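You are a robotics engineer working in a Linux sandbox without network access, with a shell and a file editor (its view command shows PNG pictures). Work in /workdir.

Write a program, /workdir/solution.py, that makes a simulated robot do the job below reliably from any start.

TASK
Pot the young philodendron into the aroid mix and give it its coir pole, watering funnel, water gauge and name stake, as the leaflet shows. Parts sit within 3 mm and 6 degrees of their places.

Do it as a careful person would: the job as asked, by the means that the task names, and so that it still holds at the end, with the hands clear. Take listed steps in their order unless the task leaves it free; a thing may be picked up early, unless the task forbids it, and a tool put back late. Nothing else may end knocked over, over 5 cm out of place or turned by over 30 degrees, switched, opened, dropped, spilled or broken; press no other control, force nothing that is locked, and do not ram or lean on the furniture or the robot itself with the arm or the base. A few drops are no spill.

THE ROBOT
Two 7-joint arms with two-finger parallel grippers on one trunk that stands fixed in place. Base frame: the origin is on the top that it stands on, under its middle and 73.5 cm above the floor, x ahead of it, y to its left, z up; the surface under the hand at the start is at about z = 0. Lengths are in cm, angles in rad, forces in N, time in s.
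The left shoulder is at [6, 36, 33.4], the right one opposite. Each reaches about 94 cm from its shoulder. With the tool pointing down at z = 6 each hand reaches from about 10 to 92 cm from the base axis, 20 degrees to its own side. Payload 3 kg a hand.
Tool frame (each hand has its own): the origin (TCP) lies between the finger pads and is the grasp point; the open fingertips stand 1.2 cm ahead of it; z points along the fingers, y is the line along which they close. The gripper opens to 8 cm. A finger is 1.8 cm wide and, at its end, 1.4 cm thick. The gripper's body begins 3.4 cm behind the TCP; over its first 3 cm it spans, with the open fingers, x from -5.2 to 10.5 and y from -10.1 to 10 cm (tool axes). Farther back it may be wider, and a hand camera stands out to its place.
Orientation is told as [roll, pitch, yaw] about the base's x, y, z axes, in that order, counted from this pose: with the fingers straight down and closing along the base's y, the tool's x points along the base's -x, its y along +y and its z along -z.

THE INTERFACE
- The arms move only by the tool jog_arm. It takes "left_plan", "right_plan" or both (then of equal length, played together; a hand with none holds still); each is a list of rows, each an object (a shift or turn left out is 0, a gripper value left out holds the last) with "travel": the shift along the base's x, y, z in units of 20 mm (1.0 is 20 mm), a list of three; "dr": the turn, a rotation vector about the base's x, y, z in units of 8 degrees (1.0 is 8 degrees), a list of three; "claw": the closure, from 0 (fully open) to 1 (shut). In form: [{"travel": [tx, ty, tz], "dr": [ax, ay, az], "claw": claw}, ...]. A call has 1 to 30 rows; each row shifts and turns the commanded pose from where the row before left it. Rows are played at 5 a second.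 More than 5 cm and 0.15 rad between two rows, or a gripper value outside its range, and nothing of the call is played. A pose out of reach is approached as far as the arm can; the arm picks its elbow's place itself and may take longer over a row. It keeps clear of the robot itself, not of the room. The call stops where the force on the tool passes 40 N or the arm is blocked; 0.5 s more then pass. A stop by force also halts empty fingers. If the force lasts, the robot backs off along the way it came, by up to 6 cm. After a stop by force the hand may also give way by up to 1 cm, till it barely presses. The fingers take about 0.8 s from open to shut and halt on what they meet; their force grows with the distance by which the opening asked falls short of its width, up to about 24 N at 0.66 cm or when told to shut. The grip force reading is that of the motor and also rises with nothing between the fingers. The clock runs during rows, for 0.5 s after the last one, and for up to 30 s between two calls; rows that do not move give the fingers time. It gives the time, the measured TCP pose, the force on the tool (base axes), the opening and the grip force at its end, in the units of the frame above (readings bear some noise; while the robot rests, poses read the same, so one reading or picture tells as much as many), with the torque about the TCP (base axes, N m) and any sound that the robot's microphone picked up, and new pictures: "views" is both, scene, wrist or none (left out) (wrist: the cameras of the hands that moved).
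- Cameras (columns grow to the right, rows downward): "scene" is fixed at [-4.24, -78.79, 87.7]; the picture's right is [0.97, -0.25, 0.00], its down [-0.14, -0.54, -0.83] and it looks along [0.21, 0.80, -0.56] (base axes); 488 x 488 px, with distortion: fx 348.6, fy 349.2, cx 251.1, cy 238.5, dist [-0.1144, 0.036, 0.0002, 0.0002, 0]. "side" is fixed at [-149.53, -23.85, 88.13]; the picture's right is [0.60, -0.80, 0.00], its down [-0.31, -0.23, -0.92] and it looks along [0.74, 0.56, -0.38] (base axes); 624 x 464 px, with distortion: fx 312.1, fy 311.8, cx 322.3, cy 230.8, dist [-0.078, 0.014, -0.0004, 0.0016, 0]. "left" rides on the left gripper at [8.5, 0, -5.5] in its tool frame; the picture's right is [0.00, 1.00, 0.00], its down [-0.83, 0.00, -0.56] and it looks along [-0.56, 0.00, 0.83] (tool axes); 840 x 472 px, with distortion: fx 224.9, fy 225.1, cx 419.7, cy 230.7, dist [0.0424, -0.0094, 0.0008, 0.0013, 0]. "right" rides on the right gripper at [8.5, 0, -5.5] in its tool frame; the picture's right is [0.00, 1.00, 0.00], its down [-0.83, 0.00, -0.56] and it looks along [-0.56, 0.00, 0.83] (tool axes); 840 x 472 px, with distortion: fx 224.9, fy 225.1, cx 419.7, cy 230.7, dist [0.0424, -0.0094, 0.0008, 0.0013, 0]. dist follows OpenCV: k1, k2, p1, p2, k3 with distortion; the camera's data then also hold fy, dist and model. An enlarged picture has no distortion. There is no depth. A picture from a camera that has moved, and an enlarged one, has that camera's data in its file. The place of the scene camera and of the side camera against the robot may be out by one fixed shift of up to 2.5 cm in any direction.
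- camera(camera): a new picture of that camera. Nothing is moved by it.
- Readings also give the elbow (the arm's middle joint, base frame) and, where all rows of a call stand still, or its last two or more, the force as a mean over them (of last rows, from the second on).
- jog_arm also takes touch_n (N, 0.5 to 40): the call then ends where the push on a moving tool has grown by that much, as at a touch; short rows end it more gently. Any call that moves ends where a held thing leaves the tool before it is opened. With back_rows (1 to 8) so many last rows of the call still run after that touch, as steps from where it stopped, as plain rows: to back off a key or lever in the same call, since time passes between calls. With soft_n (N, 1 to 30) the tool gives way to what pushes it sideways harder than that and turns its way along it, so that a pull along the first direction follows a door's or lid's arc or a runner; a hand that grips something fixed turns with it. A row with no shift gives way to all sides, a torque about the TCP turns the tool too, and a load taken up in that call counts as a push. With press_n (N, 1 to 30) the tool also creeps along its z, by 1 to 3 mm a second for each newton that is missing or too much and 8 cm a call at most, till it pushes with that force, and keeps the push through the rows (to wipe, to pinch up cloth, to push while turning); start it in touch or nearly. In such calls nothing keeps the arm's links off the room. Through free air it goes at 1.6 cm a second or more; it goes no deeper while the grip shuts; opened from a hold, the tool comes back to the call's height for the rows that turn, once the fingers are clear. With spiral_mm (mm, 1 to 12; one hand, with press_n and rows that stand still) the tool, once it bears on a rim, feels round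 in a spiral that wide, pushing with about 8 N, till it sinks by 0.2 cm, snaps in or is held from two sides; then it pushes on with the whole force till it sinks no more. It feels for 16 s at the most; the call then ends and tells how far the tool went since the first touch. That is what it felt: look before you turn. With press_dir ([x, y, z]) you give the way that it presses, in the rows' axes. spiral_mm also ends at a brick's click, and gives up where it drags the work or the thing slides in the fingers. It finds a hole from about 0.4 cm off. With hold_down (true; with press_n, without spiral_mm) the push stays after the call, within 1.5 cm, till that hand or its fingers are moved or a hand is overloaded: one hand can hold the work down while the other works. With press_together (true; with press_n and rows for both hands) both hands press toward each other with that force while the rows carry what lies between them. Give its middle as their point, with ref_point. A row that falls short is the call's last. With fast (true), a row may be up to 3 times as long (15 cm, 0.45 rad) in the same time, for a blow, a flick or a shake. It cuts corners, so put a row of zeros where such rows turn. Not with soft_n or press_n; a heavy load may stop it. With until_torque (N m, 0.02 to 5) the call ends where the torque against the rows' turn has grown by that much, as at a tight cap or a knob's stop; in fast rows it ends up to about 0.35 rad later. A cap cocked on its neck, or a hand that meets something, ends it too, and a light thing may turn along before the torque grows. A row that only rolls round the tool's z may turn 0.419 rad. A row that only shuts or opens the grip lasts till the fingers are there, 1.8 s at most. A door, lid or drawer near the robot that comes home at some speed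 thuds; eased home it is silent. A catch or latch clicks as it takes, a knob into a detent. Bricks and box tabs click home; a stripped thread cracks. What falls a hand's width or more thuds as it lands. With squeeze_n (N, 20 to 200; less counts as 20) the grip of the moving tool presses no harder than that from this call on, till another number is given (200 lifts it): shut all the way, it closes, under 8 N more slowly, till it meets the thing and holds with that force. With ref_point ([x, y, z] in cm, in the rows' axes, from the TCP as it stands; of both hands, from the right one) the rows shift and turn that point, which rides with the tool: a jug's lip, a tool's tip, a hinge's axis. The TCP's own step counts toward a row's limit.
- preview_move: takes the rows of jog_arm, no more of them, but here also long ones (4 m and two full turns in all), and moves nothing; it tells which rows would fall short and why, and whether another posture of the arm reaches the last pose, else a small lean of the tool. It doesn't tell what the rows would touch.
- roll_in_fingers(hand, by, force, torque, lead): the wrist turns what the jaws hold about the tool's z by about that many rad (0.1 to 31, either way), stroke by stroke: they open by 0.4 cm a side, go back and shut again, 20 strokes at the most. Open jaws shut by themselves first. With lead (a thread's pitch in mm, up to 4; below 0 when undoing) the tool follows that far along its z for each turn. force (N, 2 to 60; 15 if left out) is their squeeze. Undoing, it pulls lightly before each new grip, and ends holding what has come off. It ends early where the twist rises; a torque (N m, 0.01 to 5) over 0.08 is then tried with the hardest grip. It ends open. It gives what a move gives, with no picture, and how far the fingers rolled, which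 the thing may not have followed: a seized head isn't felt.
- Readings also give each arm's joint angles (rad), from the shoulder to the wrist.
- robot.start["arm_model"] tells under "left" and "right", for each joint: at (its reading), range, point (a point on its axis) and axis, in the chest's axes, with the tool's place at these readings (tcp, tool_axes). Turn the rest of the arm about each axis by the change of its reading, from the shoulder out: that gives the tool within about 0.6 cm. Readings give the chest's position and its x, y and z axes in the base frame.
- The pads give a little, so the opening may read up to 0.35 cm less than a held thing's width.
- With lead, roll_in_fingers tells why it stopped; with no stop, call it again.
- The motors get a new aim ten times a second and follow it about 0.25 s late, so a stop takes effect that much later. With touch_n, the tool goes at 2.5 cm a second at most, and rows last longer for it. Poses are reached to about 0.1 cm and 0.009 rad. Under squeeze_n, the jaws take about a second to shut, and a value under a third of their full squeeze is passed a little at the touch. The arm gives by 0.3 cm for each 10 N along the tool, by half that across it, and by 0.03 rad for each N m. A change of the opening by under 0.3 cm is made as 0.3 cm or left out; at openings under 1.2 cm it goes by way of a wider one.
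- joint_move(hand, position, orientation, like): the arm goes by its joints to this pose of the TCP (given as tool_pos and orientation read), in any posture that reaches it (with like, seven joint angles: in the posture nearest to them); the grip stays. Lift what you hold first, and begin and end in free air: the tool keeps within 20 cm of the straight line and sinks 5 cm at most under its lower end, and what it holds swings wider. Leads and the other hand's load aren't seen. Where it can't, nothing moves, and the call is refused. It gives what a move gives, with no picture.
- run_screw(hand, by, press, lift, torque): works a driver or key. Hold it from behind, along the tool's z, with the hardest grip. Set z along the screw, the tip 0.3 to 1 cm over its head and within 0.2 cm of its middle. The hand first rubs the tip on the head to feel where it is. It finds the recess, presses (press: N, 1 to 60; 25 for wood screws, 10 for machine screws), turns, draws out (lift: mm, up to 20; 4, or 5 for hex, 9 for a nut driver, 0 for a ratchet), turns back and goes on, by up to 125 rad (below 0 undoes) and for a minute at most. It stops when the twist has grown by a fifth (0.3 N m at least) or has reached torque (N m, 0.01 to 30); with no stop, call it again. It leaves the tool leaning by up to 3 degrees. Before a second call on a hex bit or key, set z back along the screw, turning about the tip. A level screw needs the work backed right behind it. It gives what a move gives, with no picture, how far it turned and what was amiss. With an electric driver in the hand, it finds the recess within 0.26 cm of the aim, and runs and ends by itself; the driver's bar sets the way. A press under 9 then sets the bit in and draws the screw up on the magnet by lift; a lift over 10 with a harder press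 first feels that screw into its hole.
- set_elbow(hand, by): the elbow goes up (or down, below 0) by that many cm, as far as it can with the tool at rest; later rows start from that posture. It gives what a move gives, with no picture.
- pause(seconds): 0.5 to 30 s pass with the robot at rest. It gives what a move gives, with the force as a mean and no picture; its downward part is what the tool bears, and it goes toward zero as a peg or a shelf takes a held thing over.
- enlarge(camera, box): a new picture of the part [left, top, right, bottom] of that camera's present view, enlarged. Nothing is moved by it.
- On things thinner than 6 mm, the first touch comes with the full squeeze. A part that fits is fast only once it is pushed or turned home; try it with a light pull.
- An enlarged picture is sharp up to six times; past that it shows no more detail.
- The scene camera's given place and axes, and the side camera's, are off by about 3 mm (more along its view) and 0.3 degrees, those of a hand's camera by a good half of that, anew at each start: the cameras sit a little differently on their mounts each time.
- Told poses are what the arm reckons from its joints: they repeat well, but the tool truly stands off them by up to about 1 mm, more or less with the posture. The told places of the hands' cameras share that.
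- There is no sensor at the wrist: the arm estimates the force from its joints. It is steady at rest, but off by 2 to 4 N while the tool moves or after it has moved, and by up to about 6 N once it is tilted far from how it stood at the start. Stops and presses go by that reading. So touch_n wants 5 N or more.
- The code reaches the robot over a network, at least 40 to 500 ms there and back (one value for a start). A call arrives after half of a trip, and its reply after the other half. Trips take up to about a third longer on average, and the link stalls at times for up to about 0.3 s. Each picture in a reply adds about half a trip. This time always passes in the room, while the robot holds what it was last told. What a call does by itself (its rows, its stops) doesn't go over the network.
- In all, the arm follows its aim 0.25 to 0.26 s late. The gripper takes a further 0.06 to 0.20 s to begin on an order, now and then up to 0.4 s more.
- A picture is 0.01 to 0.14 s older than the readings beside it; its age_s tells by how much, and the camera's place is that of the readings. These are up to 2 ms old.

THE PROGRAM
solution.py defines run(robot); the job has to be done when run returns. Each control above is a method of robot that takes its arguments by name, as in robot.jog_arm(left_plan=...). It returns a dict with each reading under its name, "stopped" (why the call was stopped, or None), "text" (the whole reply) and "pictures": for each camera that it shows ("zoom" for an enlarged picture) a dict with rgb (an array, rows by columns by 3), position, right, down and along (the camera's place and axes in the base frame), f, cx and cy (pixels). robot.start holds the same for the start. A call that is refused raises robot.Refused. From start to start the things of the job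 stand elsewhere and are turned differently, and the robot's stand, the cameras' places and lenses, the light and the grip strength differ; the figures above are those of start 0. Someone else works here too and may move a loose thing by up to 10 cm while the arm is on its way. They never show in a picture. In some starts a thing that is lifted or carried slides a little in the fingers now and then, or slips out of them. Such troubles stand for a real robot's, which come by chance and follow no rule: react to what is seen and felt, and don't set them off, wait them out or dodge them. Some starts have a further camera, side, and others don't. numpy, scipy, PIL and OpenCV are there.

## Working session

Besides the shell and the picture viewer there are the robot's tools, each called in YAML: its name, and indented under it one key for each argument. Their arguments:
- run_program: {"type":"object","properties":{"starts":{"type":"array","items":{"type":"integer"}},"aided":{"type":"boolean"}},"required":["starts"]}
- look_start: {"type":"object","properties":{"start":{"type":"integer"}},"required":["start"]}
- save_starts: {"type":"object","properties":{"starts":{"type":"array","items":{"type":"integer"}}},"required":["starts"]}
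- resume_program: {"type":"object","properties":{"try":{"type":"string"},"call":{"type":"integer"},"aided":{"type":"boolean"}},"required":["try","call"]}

Start 0 reads:
time: 0.0
left_tool_pos: [55.88, 18.9, 28.95]
left_orientation: [0.0, 0.0, 0.0]
left_force: [0.0, 0.0, 0.0]
left_ft_torque: [0.0, 0.0, 0.0]
left_gripper_width: 7.99
left_grasp_force: 0.1
left_joint angles: [0.248, -0.014, 0.082, 2.201, 0.002, 0.953, 0.33]
left_elbow: [13.4, 33.39, 65.09]
right_tool_pos: [55.33, -18.25, 37.89]
right_orientation: [0.0, 0.0, 0.002]
right_force: [0.0, 0.0, 0.0]
right_ft_torque: [0.0, 0.0, 0.0]
right_gripper_width: 7.99
right_grasp_force: 0.2
right_joint angles: [0.264, -0.103, 0.079, 2.066, 0.01, 1.178, 0.337]
right_elbow: [10.6, -34.09, 65.7]
chest position: [0.0, -0.0, 33.42]
chest axes: [[1.0, 0.0, 0.0], [0.0, 1.0, 0.0], [0.0, 0.0, 1.0]]
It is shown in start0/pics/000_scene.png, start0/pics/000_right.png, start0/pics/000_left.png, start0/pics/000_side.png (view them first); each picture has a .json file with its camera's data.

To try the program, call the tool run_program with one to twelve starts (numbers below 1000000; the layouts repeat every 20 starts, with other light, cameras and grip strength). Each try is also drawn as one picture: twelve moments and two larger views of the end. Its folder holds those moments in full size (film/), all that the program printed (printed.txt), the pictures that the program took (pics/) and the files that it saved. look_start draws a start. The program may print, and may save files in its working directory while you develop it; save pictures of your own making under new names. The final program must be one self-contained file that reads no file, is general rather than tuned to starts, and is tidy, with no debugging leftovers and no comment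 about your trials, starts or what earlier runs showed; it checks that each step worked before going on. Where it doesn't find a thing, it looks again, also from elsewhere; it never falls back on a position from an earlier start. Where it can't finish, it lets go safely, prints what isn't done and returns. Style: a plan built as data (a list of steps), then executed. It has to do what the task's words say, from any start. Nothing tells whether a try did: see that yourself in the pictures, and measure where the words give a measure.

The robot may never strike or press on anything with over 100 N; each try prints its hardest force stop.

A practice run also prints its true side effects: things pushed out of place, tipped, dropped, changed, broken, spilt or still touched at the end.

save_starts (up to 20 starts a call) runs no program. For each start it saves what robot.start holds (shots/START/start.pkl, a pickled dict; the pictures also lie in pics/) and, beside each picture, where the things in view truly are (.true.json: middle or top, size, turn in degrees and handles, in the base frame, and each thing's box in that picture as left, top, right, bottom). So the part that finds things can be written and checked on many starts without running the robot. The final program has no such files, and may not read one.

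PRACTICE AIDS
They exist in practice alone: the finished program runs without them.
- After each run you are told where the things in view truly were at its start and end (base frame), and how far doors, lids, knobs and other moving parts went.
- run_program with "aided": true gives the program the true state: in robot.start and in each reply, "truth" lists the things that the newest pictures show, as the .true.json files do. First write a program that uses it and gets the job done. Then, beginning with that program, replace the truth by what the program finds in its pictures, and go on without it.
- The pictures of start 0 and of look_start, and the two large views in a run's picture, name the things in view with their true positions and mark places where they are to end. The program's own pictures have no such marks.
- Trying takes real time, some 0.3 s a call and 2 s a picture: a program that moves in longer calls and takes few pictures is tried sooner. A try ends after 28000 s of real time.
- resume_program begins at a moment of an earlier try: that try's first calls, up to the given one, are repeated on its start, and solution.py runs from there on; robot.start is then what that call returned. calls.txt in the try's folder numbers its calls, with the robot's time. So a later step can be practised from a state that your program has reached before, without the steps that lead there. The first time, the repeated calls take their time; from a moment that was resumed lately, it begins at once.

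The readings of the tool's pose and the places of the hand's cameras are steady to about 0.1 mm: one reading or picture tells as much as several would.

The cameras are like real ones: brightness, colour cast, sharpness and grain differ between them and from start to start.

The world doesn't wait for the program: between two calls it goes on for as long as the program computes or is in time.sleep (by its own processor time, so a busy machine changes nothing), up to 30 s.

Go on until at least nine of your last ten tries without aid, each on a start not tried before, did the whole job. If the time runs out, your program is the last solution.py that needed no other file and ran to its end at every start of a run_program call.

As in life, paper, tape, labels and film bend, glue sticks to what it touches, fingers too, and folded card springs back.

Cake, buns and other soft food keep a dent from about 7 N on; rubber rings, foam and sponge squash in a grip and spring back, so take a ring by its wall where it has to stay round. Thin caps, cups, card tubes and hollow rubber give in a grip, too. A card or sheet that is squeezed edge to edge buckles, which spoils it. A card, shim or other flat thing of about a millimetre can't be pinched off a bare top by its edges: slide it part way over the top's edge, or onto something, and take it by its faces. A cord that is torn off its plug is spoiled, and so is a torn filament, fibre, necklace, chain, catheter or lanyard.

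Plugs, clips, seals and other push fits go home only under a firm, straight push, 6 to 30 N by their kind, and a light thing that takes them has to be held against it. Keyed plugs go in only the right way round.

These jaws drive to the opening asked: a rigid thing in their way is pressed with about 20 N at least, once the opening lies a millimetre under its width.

```bash
cd /workdir; ls -laR . | head -60; nproc; free -g; python3 -V; python3 -c "import numpy, scipy, cv2, PIL; print(numpy.__version__, scipy.__version__, cv2.__version__, PIL.__version__)"; for f in start0/pics/*.json; do echo $f; cat $f; echo; done
```

```text
.:
total 16
drwxr-xr-x  4 agent agent 4096 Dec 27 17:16 .
drwxr-xr-x 22 root  root  4096 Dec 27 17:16 ..
drwxr-xr-x  2 agent agent 4096 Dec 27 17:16 pics
drwxr-xr-x  3 agent agent 4096 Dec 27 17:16 start0

./pics:
total 8
drwxr-xr-x 2 agent agent 4096 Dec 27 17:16 .
drwxr-xr-x 4 agent agent 4096 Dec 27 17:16 ..

./start0:
total 12
drwxr-xr-x 3 agent agent 4096 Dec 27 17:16 .
drwxr-xr-x 4 agent agent 4096 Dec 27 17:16 ..
drwxr-xr-x 2 agent agent 4096 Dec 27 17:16 pics

./start0/pics:
total 1824
drwxr-xr-x 2 agent agent   4096 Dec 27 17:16 .
drwxr-xr-x 3 agent agent   4096 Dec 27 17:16 ..
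-rw-r--r-- 1 agent agent    269 Jan  1  1970 000_left.json
-rw-r--r-- 1 agent agent 497081 Jan  1  1970 000_left.png
-rw-r--r-- 1 agent agent    271 Jan  1  1970 000_right.json
-rw-r--r-- 1 agent agent 587150 Jan  1  1970 000_right.png
-rw-r--r-- 1 agent agent    270 Jan  1  1970 000_scene.json
-rw-r--r-- 1 agent agent 321548 Jan  1  1970 000_scene.png
-rw-r--r-- 1 agent agent    275 Jan  1  1970 000_side.json
-rw-r--r-- 1 agent agent 429782 Jan  1  1970 000_side.png
2
               total        used        free      shared  buff/cache   available
Mem:               3           0           3           0           0           3
Swap:              0           0           0
Python 3.13.15
2.3.5 1.16.1 4.12.0 12.3.0
start0/pics/000_left.json
{"position": [47.38, 18.94, 34.41], "right": [-0.002, 1.0, 0.0004], "down": [0.8259, 0.0014, 0.5639], "along": [0.5639, 0.0015, -0.8259], "f": 224.9, "cx": 419.7, "cy": 230.7, "fy": 225.1, "dist": [0.0424, -0.0094, 0.0008, 0.0013, 0], "model": "radial", "age_s": 0.045}
start0/pics/000_right.json
{"position": [46.82, -18.14, 43.19], "right": [-0.0019, 1.0, 0.0017], "down": [0.8264, 0.0006, 0.5631], "along": [0.5631, 0.0024, -0.8264], "f": 224.9, "cx": 419.7, "cy": 230.7, "fy": 225.1, "dist": [0.0424, -0.0094, 0.0008, 0.0013, 0], "model": "radial", "age_s": 0.052}
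start0/pics/000_scene.json
{"position": [-4.24, -78.79, 87.7], "right": [0.9678, -0.2517, 0.0], "down": [-0.1404, -0.5398, -0.83], "along": [0.2089, 0.8033, -0.5577], "f": 348.6, "cx": 251.1, "cy": 238.5, "fy": 349.2, "dist": [-0.1144, 0.036, 0.0002, 0.0002, 0], "model": "radial", "age_s": 0.092}
start0/pics/000_side.json
{"position": [-149.53, -23.85, 88.13], "right": [0.6017, -0.7987, 0.0], "down": [-0.3065, -0.2309, -0.9235], "along": [0.7376, 0.5556, -0.3837], "f": 312.1, "cx": 322.3, "cy": 230.8, "fy": 311.8, "dist": [-0.078, 0.014, -0.0004, 0.0016, 0], "model": "radial", "age_s": 0.108}
```

View /workdir/start0/pics/000_scene.png

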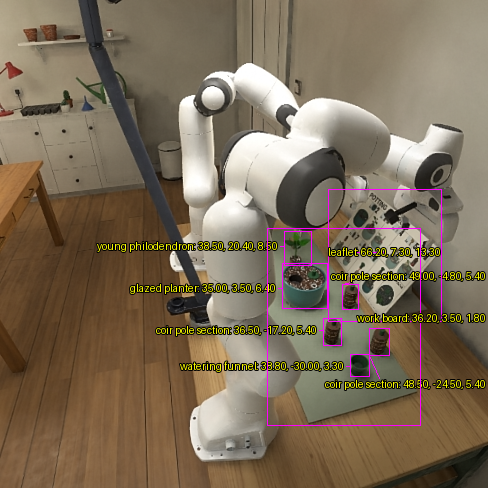

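View /workdir/start0/pics/000_right.png

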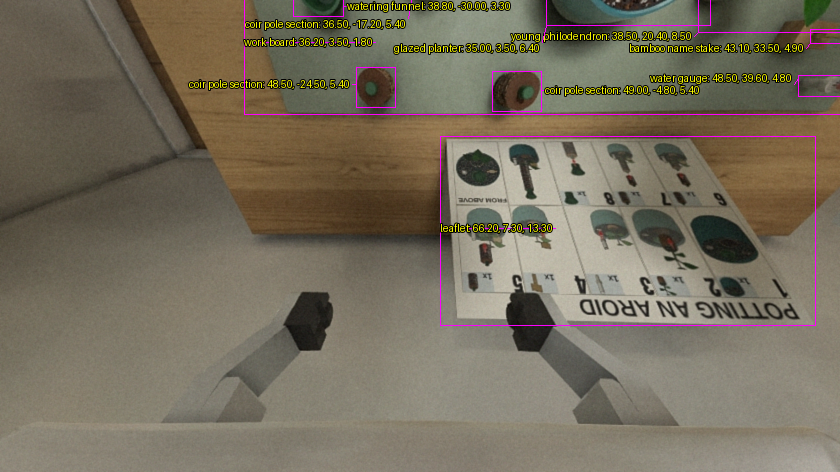

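View /workdir/start0/pics/000_left.png

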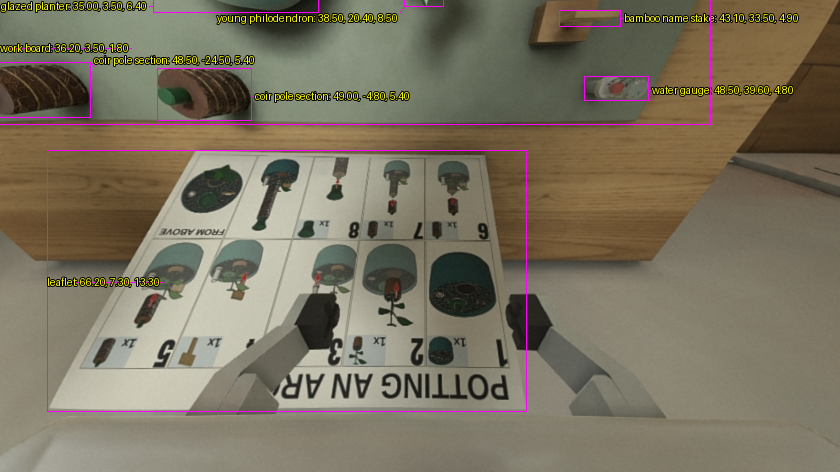

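View /workdir/start0/pics/000_side.png

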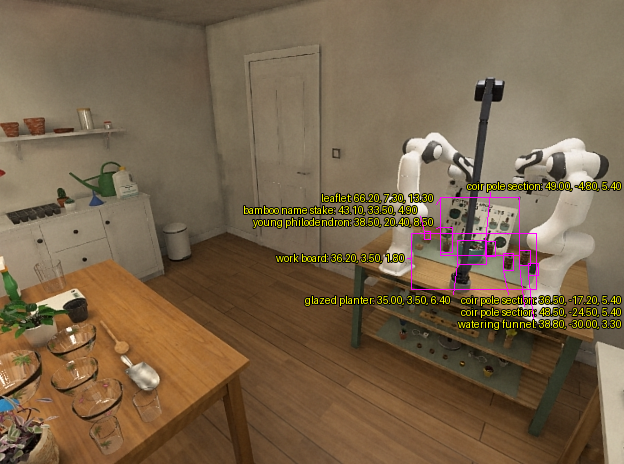

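save_starts:
  starts: [0,1,2,3,4,5,6,7,8,9]

```text
shots/0: start.pkl, pics/000_scene.true.json, pics/000_right.true.json, pics/000_left.true.json, pics/000_side.true.json
shots/1: start.pkl, pics/000_scene.true.json, pics/000_right.true.json, pics/000_left.true.json, pics/000_side.true.json
shots/2: start.pkl, pics/000_scene.true.json, pics/000_right.true.json, pics/000_left.true.json, pics/000_side.true.json
shots/3: start.pkl, pics/000_scene.true.json, pics/000_right.true.json, pics/000_left.true.json, pics/000_side.true.json
shots/4: start.pkl, pics/000_scene.true.json, pics/000_right.true.json, pics/000_left.true.json, pics/000_side.true.json
shots/5: start.pkl, pics/000_scene.true.json, pics/000_right.true.json, pics/000_left.true.json, pics/000_side.true.json
shots/6: start.pkl, pics/000_scene.true.json, pics/000_right.true.json, pics/000_left.true.json, pics/000_side.true.json
shots/7: start.pkl, pics/000_scene.true.json, pics/000_right.true.json, pics/000_left.true.json, pics/000_side.true.json
shots/8: start.pkl, pics/000_scene.true.json, pics/000_right.true.json, pics/000_left.true.json, pics/000_side.true.json
shots/9: start.pkl, pics/000_scene.true.json, pics/000_right.true.json, pics/000_left.true.json, pics/000_side.true.json
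```

```bash
cd /workdir; ls shots/0 shots/0/pics; cat shots/0/pics/000_scene.true.json; echo; cat shots/0/pics/000_left.true.json; echo; python3 -c "
import pickle
d=pickle.load(open('shots/0/start.pkl','rb'))
for k,v in d.items():
    if k=='pictures':
        for c,p in v.items(): print(c,{a:(b if a!='rgb' else b.shape) for a,b in p.items()})
    else: print(k,':',v)
"
```

```text
shots/0:
pics
start.pkl

shots/0/pics:
000_left.json
000_left.png
000_left.true.json
000_right.json
000_right.png
000_right.true.json
000_scene.json
000_scene.png
000_scene.true.json
000_side.json
000_side.png
000_side.true.json
{"time_s": 0.0, "things": [{"name": "young philodendron", "centre": [38.5, 20.4, 8.5], "size": [10.1, 8.1, 15.2], "yaw": 165.0, "tilt": 0, "foot_top_z": [0.9, 16.1], "box": [284, 231, 311, 265]}, {"name": "coir pole section", "centre": [36.5, -17.2, 5.4], "size": [4.2, 4.2, 9.0], "yaw": 131.0, "tilt": 0, "foot_top_z": [0.9, 9.9], "box": [323, 318, 341, 345]}, {"name": "coir pole section", "centre": [48.5, -24.5, 5.4], "size": [4.2, 4.2, 9.0], "yaw": 71.0, "tilt": 0, "foot_top_z": [0.9, 9.9], "box": [369, 328, 389, 355]}, {"name": "coir pole section", "centre": [49.0, -4.8, 5.4], "size": [4.2, 4.2, 9.0], "yaw": -92.0, "tilt": 0, "foot_top_z": [0.9, 9.9], "box": [342, 284, 358, 309]}, {"name": "watering funnel", "centre": [38.8, -30.0, 3.3], "size": [5.2, 5.2, 4.8], "yaw": -170.0, "tilt": 0, "foot_top_z": [0.9, 5.7], "box": [350, 354, 369, 376]}, {"name": "water gauge", "centre": [48.5, 39.6, 4.8], "size": [2.0, 2.0, 7.8], "yaw": -157.0, "tilt": 0, "foot_top_z": [0.9, 8.7]}, {"name": "bamboo name stake", "centre": [43.1, 33.5, 4.9], "size": [3.6, 0.4, 7.1], "yaw": -90.0, "tilt": 2, "foot_top_z": [1.3, 8.4]}, {"name": "leaflet", "centre": [66.2, 7.3, 13.3], "size": [42.0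, 19.3, 26.5], "yaw": -91.0, "tilt": 0, "foot_top_z": [0.0, 26.5], "box": [328, 189, 441, 321]}, {"name": "glazed planter", "centre": [35.0, 3.5, 6.4], "size": [15.0, 15.0, 11.0], "yaw": -90.0, "tilt": 0, "foot_top_z": [0.9, 11.9], "box": [282, 263, 327, 308]}, {"name": "work board", "centre": [36.2, 3.5, 1.8], "size": [88.0, 32.5, 3.5], "yaw": -90.0, "tilt": 0, "foot_top_z": [0.0, 3.5], "box": [267, 228, 420, 425]}]}
{"time_s": 0.0, "things": [{"name": "young philodendron", "centre": [38.5, 20.4, 8.5], "size": [10.1, 8.1, 15.2], "yaw": 165.0, "tilt": 0, "foot_top_z": [0.9, 16.1], "box": [404, -26, 443, 6]}, {"name": "coir pole section", "centre": [36.5, -17.2, 5.4], "size": [4.2, 4.2, 9.0], "yaw": 131.0, "tilt": 0, "foot_top_z": [0.9, 9.9]}, {"name": "coir pole section", "centre": [48.5, -24.5, 5.4], "size": [4.2, 4.2, 9.0], "yaw": 71.0, "tilt": 0, "foot_top_z": [0.9, 9.9], "box": [-22, 62, 90, 117]}, {"name": "coir pole section", "centre": [49.0, -4.8, 5.4], "size": [4.2, 4.2, 9.0], "yaw": -92.0, "tilt": 0, "foot_top_z": [0.9, 9.9], "box": [157, 68, 251, 120]}, {"name": "watering funnel", "centre": [38.8, -30.0, 3.3], "size": [5.2, 5.2, 4.8], "yaw": -170.0, "tilt": 0, "foot_top_z": [0.9, 5.7]}, {"name": "water gauge", "centre": [48.5, 39.6, 4.8], "size": [2.0, 2.0, 7.8], "yaw": -157.0, "tilt": 0, "foot_top_z": [0.9, 8.7], "box": [584, 76, 648, 100]}, {"name": "bamboo name stake", "centre": [43.1, 33.5, 4.9], "size": [3.6, 0.4, 7.1], "yaw": -90.0, "tilt": 2, "foot_top_z": [1.3, 8.4], "box": [559, 10, 620, 26]}, {"name": "leaflet", "centre": [66.2, 7.3, 13.3], "size": [42.0, 19.3, 26.5], "yaw": -91.0, "tilt": 0, "foot_top_z": [0.0, 26.5], "box": [47, 150, 526, 411]}, {"name": "glazed planter", "centre": [35.0, 3.5, 6.4], "size": [15.0, 15.0, 11.0], "yaw": -90.0, "tilt":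 0, "foot_top_z": [0.9, 11.9], "box": [153, -27, 318, 12]}, {"name": "work board", "centre": [36.2, 3.5, 1.8], "size": [88.0, 32.5, 3.5], "yaw": -90.0, "tilt": 0, "foot_top_z": [0.0, 3.5], "box": [-23, -28, 710, 124]}]}
stopped : None
text : time: 0.0
left_tool_pos: [55.88, 18.9, 28.95]
left_orientation: [0.0, 0.0, 0.0]
left_force: [0.0, 0.0, 0.0]
left_ft_torque: [0.0, 0.0, 0.0]
left_gripper_width: 7.99
left_grasp_force: 0.1
left_joint angles: [0.248, -0.014, 0.082, 2.201, 0.002, 0.953, 0.33]
left_elbow: [13.4, 33.39, 65.09]
right_tool_pos: [55.33, -18.25, 37.89]
right_orientation: [0.0, 0.0, 0.002]
right_force: [0.0, 0.0, 0.0]
right_ft_torque: [0.0, 0.0, 0.0]
right_gripper_width: 7.99
right_grasp_force: 0.2
right_joint angles: [0.264, -0.103, 0.079, 2.066, 0.01, 1.178, 0.337]
right_elbow: [10.6, -34.09, 65.7]
chest position: [0.0, -0.0, 33.42]
chest axes: [[1.0, 0.0, 0.0], [0.0, 1.0, 0.0], [0.0, 0.0, 1.0]]
time : 0.0
left_tool_pos : [55.88, 18.9, 28.95]
left_orientation : [0.0, 0.0, 0.0]
left_force : [0.0, 0.0, 0.0]
left_ft_torque : [0.0, 0.0, 0.0]
left_gripper_width : 7.99
left_grasp_force : 0.1
left_joint angles : [0.248, -0.014, 0.082, 2.201, 0.002, 0.953, 0.33]
left_elbow : [13.4, 33.39, 65.09]
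right_tool_pos : [55.33, -18.25, 37.89]
right_orientation : [0.0, 0.0, 0.002]
right_force : [0.0, 0.0, 0.0]
right_ft_torque : [0.0, 0.0, 0.0]
right_gripper_width : 7.99
right_grasp_force : 0.2
right_joint angles : [0.264, -0.103, 0.079, 2.066, 0.01, 1.178, 0.337]
right_elbow : [10.6, -34.09, 65.7]
chest position : [0.0, -0.0, 33.42]
chest axes : [[1.0, 0.0, 0.0], [0.0, 1.0, 0.0], [0.0, 0.0, 1.0]]
scene {'position': array([ -4.24, -78.79,  87.7 ]), 'right': array([ 0.9678, -0.2517,  0.    ]), 'down': array([-0.1404, -0.5398, -0.83  ]), 'along': array([ 0.2089,  0.8033, -0.5577]), 'f': 348.6, 'cx': 251.1, 'cy': 238.5, 'fy': 349.2, 'dist': array([-0.1144,  0.036 ,  0.0002,  0.0002,  0.    ]), 'model': 'radial', 'age_s': 0.092, 'rgb': (488, 488, 3)}
right {'position': array([ 46.82, -18.14,  43.19]), 'right': array([-0.0019,  1.    ,  0.0017]), 'down': array([8.264e-01, 6.000e-04, 5.631e-01]), 'along': array([ 0.5631,  0.0024, -0.8264]), 'f': 224.9, 'cx': 419.7, 'cy': 230.7, 'fy': 225.1, 'dist': array([ 0.0424, -0.0094,  0.0008,  0.0013,  0.    ]), 'model': 'radial', 'age_s': 0.052, 'rgb': (472, 840, 3)}
left {'position': array([47.38, 18.94, 34.41]), 'right': array([-2.e-03,  1.e+00,  4.e-04]), 'down': array([0.8259, 0.0014, 0.5639]), 'along': array([ 0.5639,  0.0015, -0.8259]), 'f': 224.9, 'cx': 419.7, 'cy': 230.7, 'fy': 225.1, 'dist': array([ 0.0424, -0.0094,  0.0008,  0.0013,  0.    ]), 'model': 'radial', 'age_s': 0.045, 'rgb': (472, 840, 3)}
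side {'position': array([-149.53,  -23.85,   88.13]), 'right': array([ 0.6017, -0.7987,  0.    ]), 'down': array([-0.3065, -0.2309, -0.9235]), 'along': array([ 0.7376,  0.5556, -0.3837]), 'f': 312.1, 'cx': 322.3, 'cy': 230.8, 'fy': 311.8, 'dist': array([-0.078 ,  0.014 , -0.0004,  0.0016,  0.    ]), 'model': 'radial', 'age_s': 0.108, 'rgb': (464, 624, 3)}
arm_model : {'left': {'at': [0.24714, -0.01379, 0.08255, 2.20138, 0.00157, 0.95312, 0.32952], 'range': [[-2.86234, 2.86234], [-1.72788, 1.72788], [-2.86234, 2.86234], [0.10472, 3.03687], [-2.86234, 2.86234], [-0.57596, 3.12414], [-3.64774, 2.07694]], 'point': [[6.0, 36.0, 0.0], [6.0, 36.0, 0.0], [5.58, 36.11, 31.6], [13.38, 33.44, 31.71], [47.54, 21.77, 16.23], [47.54, 21.77, 16.23], [55.88, 18.92, 5.54]], 'axis': [[0.0, 0.0, -1.0], [0.2447, 0.9696, 0.0], [0.0133, -0.0034, -0.9999], [0.3237, 0.9462, 0.0011], [-0.772, 0.2634, 0.5785], [0.3229, 0.9464, -0.0001], [-0.0008, 0.0004, 1.0]], 'slides': [False, False, False, False, False, False, False], 'tcp': [55.89, 18.92, -4.46], 'tool_axes': [[-1.0, -0.0007, -0.0008], [-0.0007, 1.0, -0.0004], [0.0008, -0.0004, -1.0]]}, 'right': {'at': [0.26372, -0.10228, 0.07889, 2.0663, 0.00977, 1.17722, 0.33737], 'range': [[-2.86234, 2.86234], [-1.72788, 1.72788], [-2.86234, 2.86234], [0.10472, 3.03687], [-2.86234, 2.86234], [-0.57596, 3.12414], [-3.64774, 2.07694]], 'point': [[6.0, -36.0, 0.0], [6.0, -36.0, 0.0], [2.89, -36.84, 31.44], [10.62, -34.08, 32.28], [47.03, -21.18, 25.17], [47.03, -21.18, 25.17], [55.32, -18.24, 14.47]], 'axis': [[0.0, 0.0, 1.0], [-0.2606, 0.9654, 0.0], [-0.0985, -0.0266, 0.9948], [-0.3355, 0.942, -0.008], [0.8711, 0.3069, -0.3834], [-0.332, 0.9433, 0.0009], [-0.0003, 0.0009, -1.0]], 'slides': [False, False, False, False, False, False, False], 'tcp': [55.32, -18.24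, 4.47], 'tool_axes': [[-1.0, -0.001, 0.0003], [-0.001, 1.0, 0.0009], [-0.0003, 0.0009, -1.0]]}}
```

save_starts:
  starts: [10,11,12,13,14,15,16,17,18,19]

```text
shots/10: start.pkl, pics/000_scene.true.json, pics/000_right.true.json, pics/000_left.true.json, pics/000_side.true.json
shots/11: start.pkl, pics/000_scene.true.json, pics/000_right.true.json, pics/000_left.true.json, pics/000_side.true.json
shots/12: start.pkl, pics/000_scene.true.json, pics/000_right.true.json, pics/000_left.true.json, pics/000_side.true.json
shots/13: start.pkl, pics/000_scene.true.json, pics/000_right.true.json, pics/000_left.true.json, pics/000_side.true.json
shots/14: start.pkl, pics/000_scene.true.json, pics/000_right.true.json, pics/000_left.true.json, pics/000_side.true.json
shots/15: start.pkl, pics/000_scene.true.json, pics/000_right.true.json, pics/000_left.true.json, pics/000_side.true.json
shots/16: start.pkl, pics/000_scene.true.json, pics/000_right.true.json, pics/000_left.true.json, pics/000_side.true.json
shots/17: start.pkl, pics/000_scene.true.json, pics/000_right.true.json, pics/000_left.true.json, pics/000_side.true.json
shots/18: start.pkl, pics/000_scene.true.json, pics/000_right.true.json, pics/000_left.true.json, pics/000_side.true.json
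shots/19: start.pkl, pics/000_scene.true.json, pics/000_right.true.json, pics/000_left.true.json, pics/000_side.true.json
```

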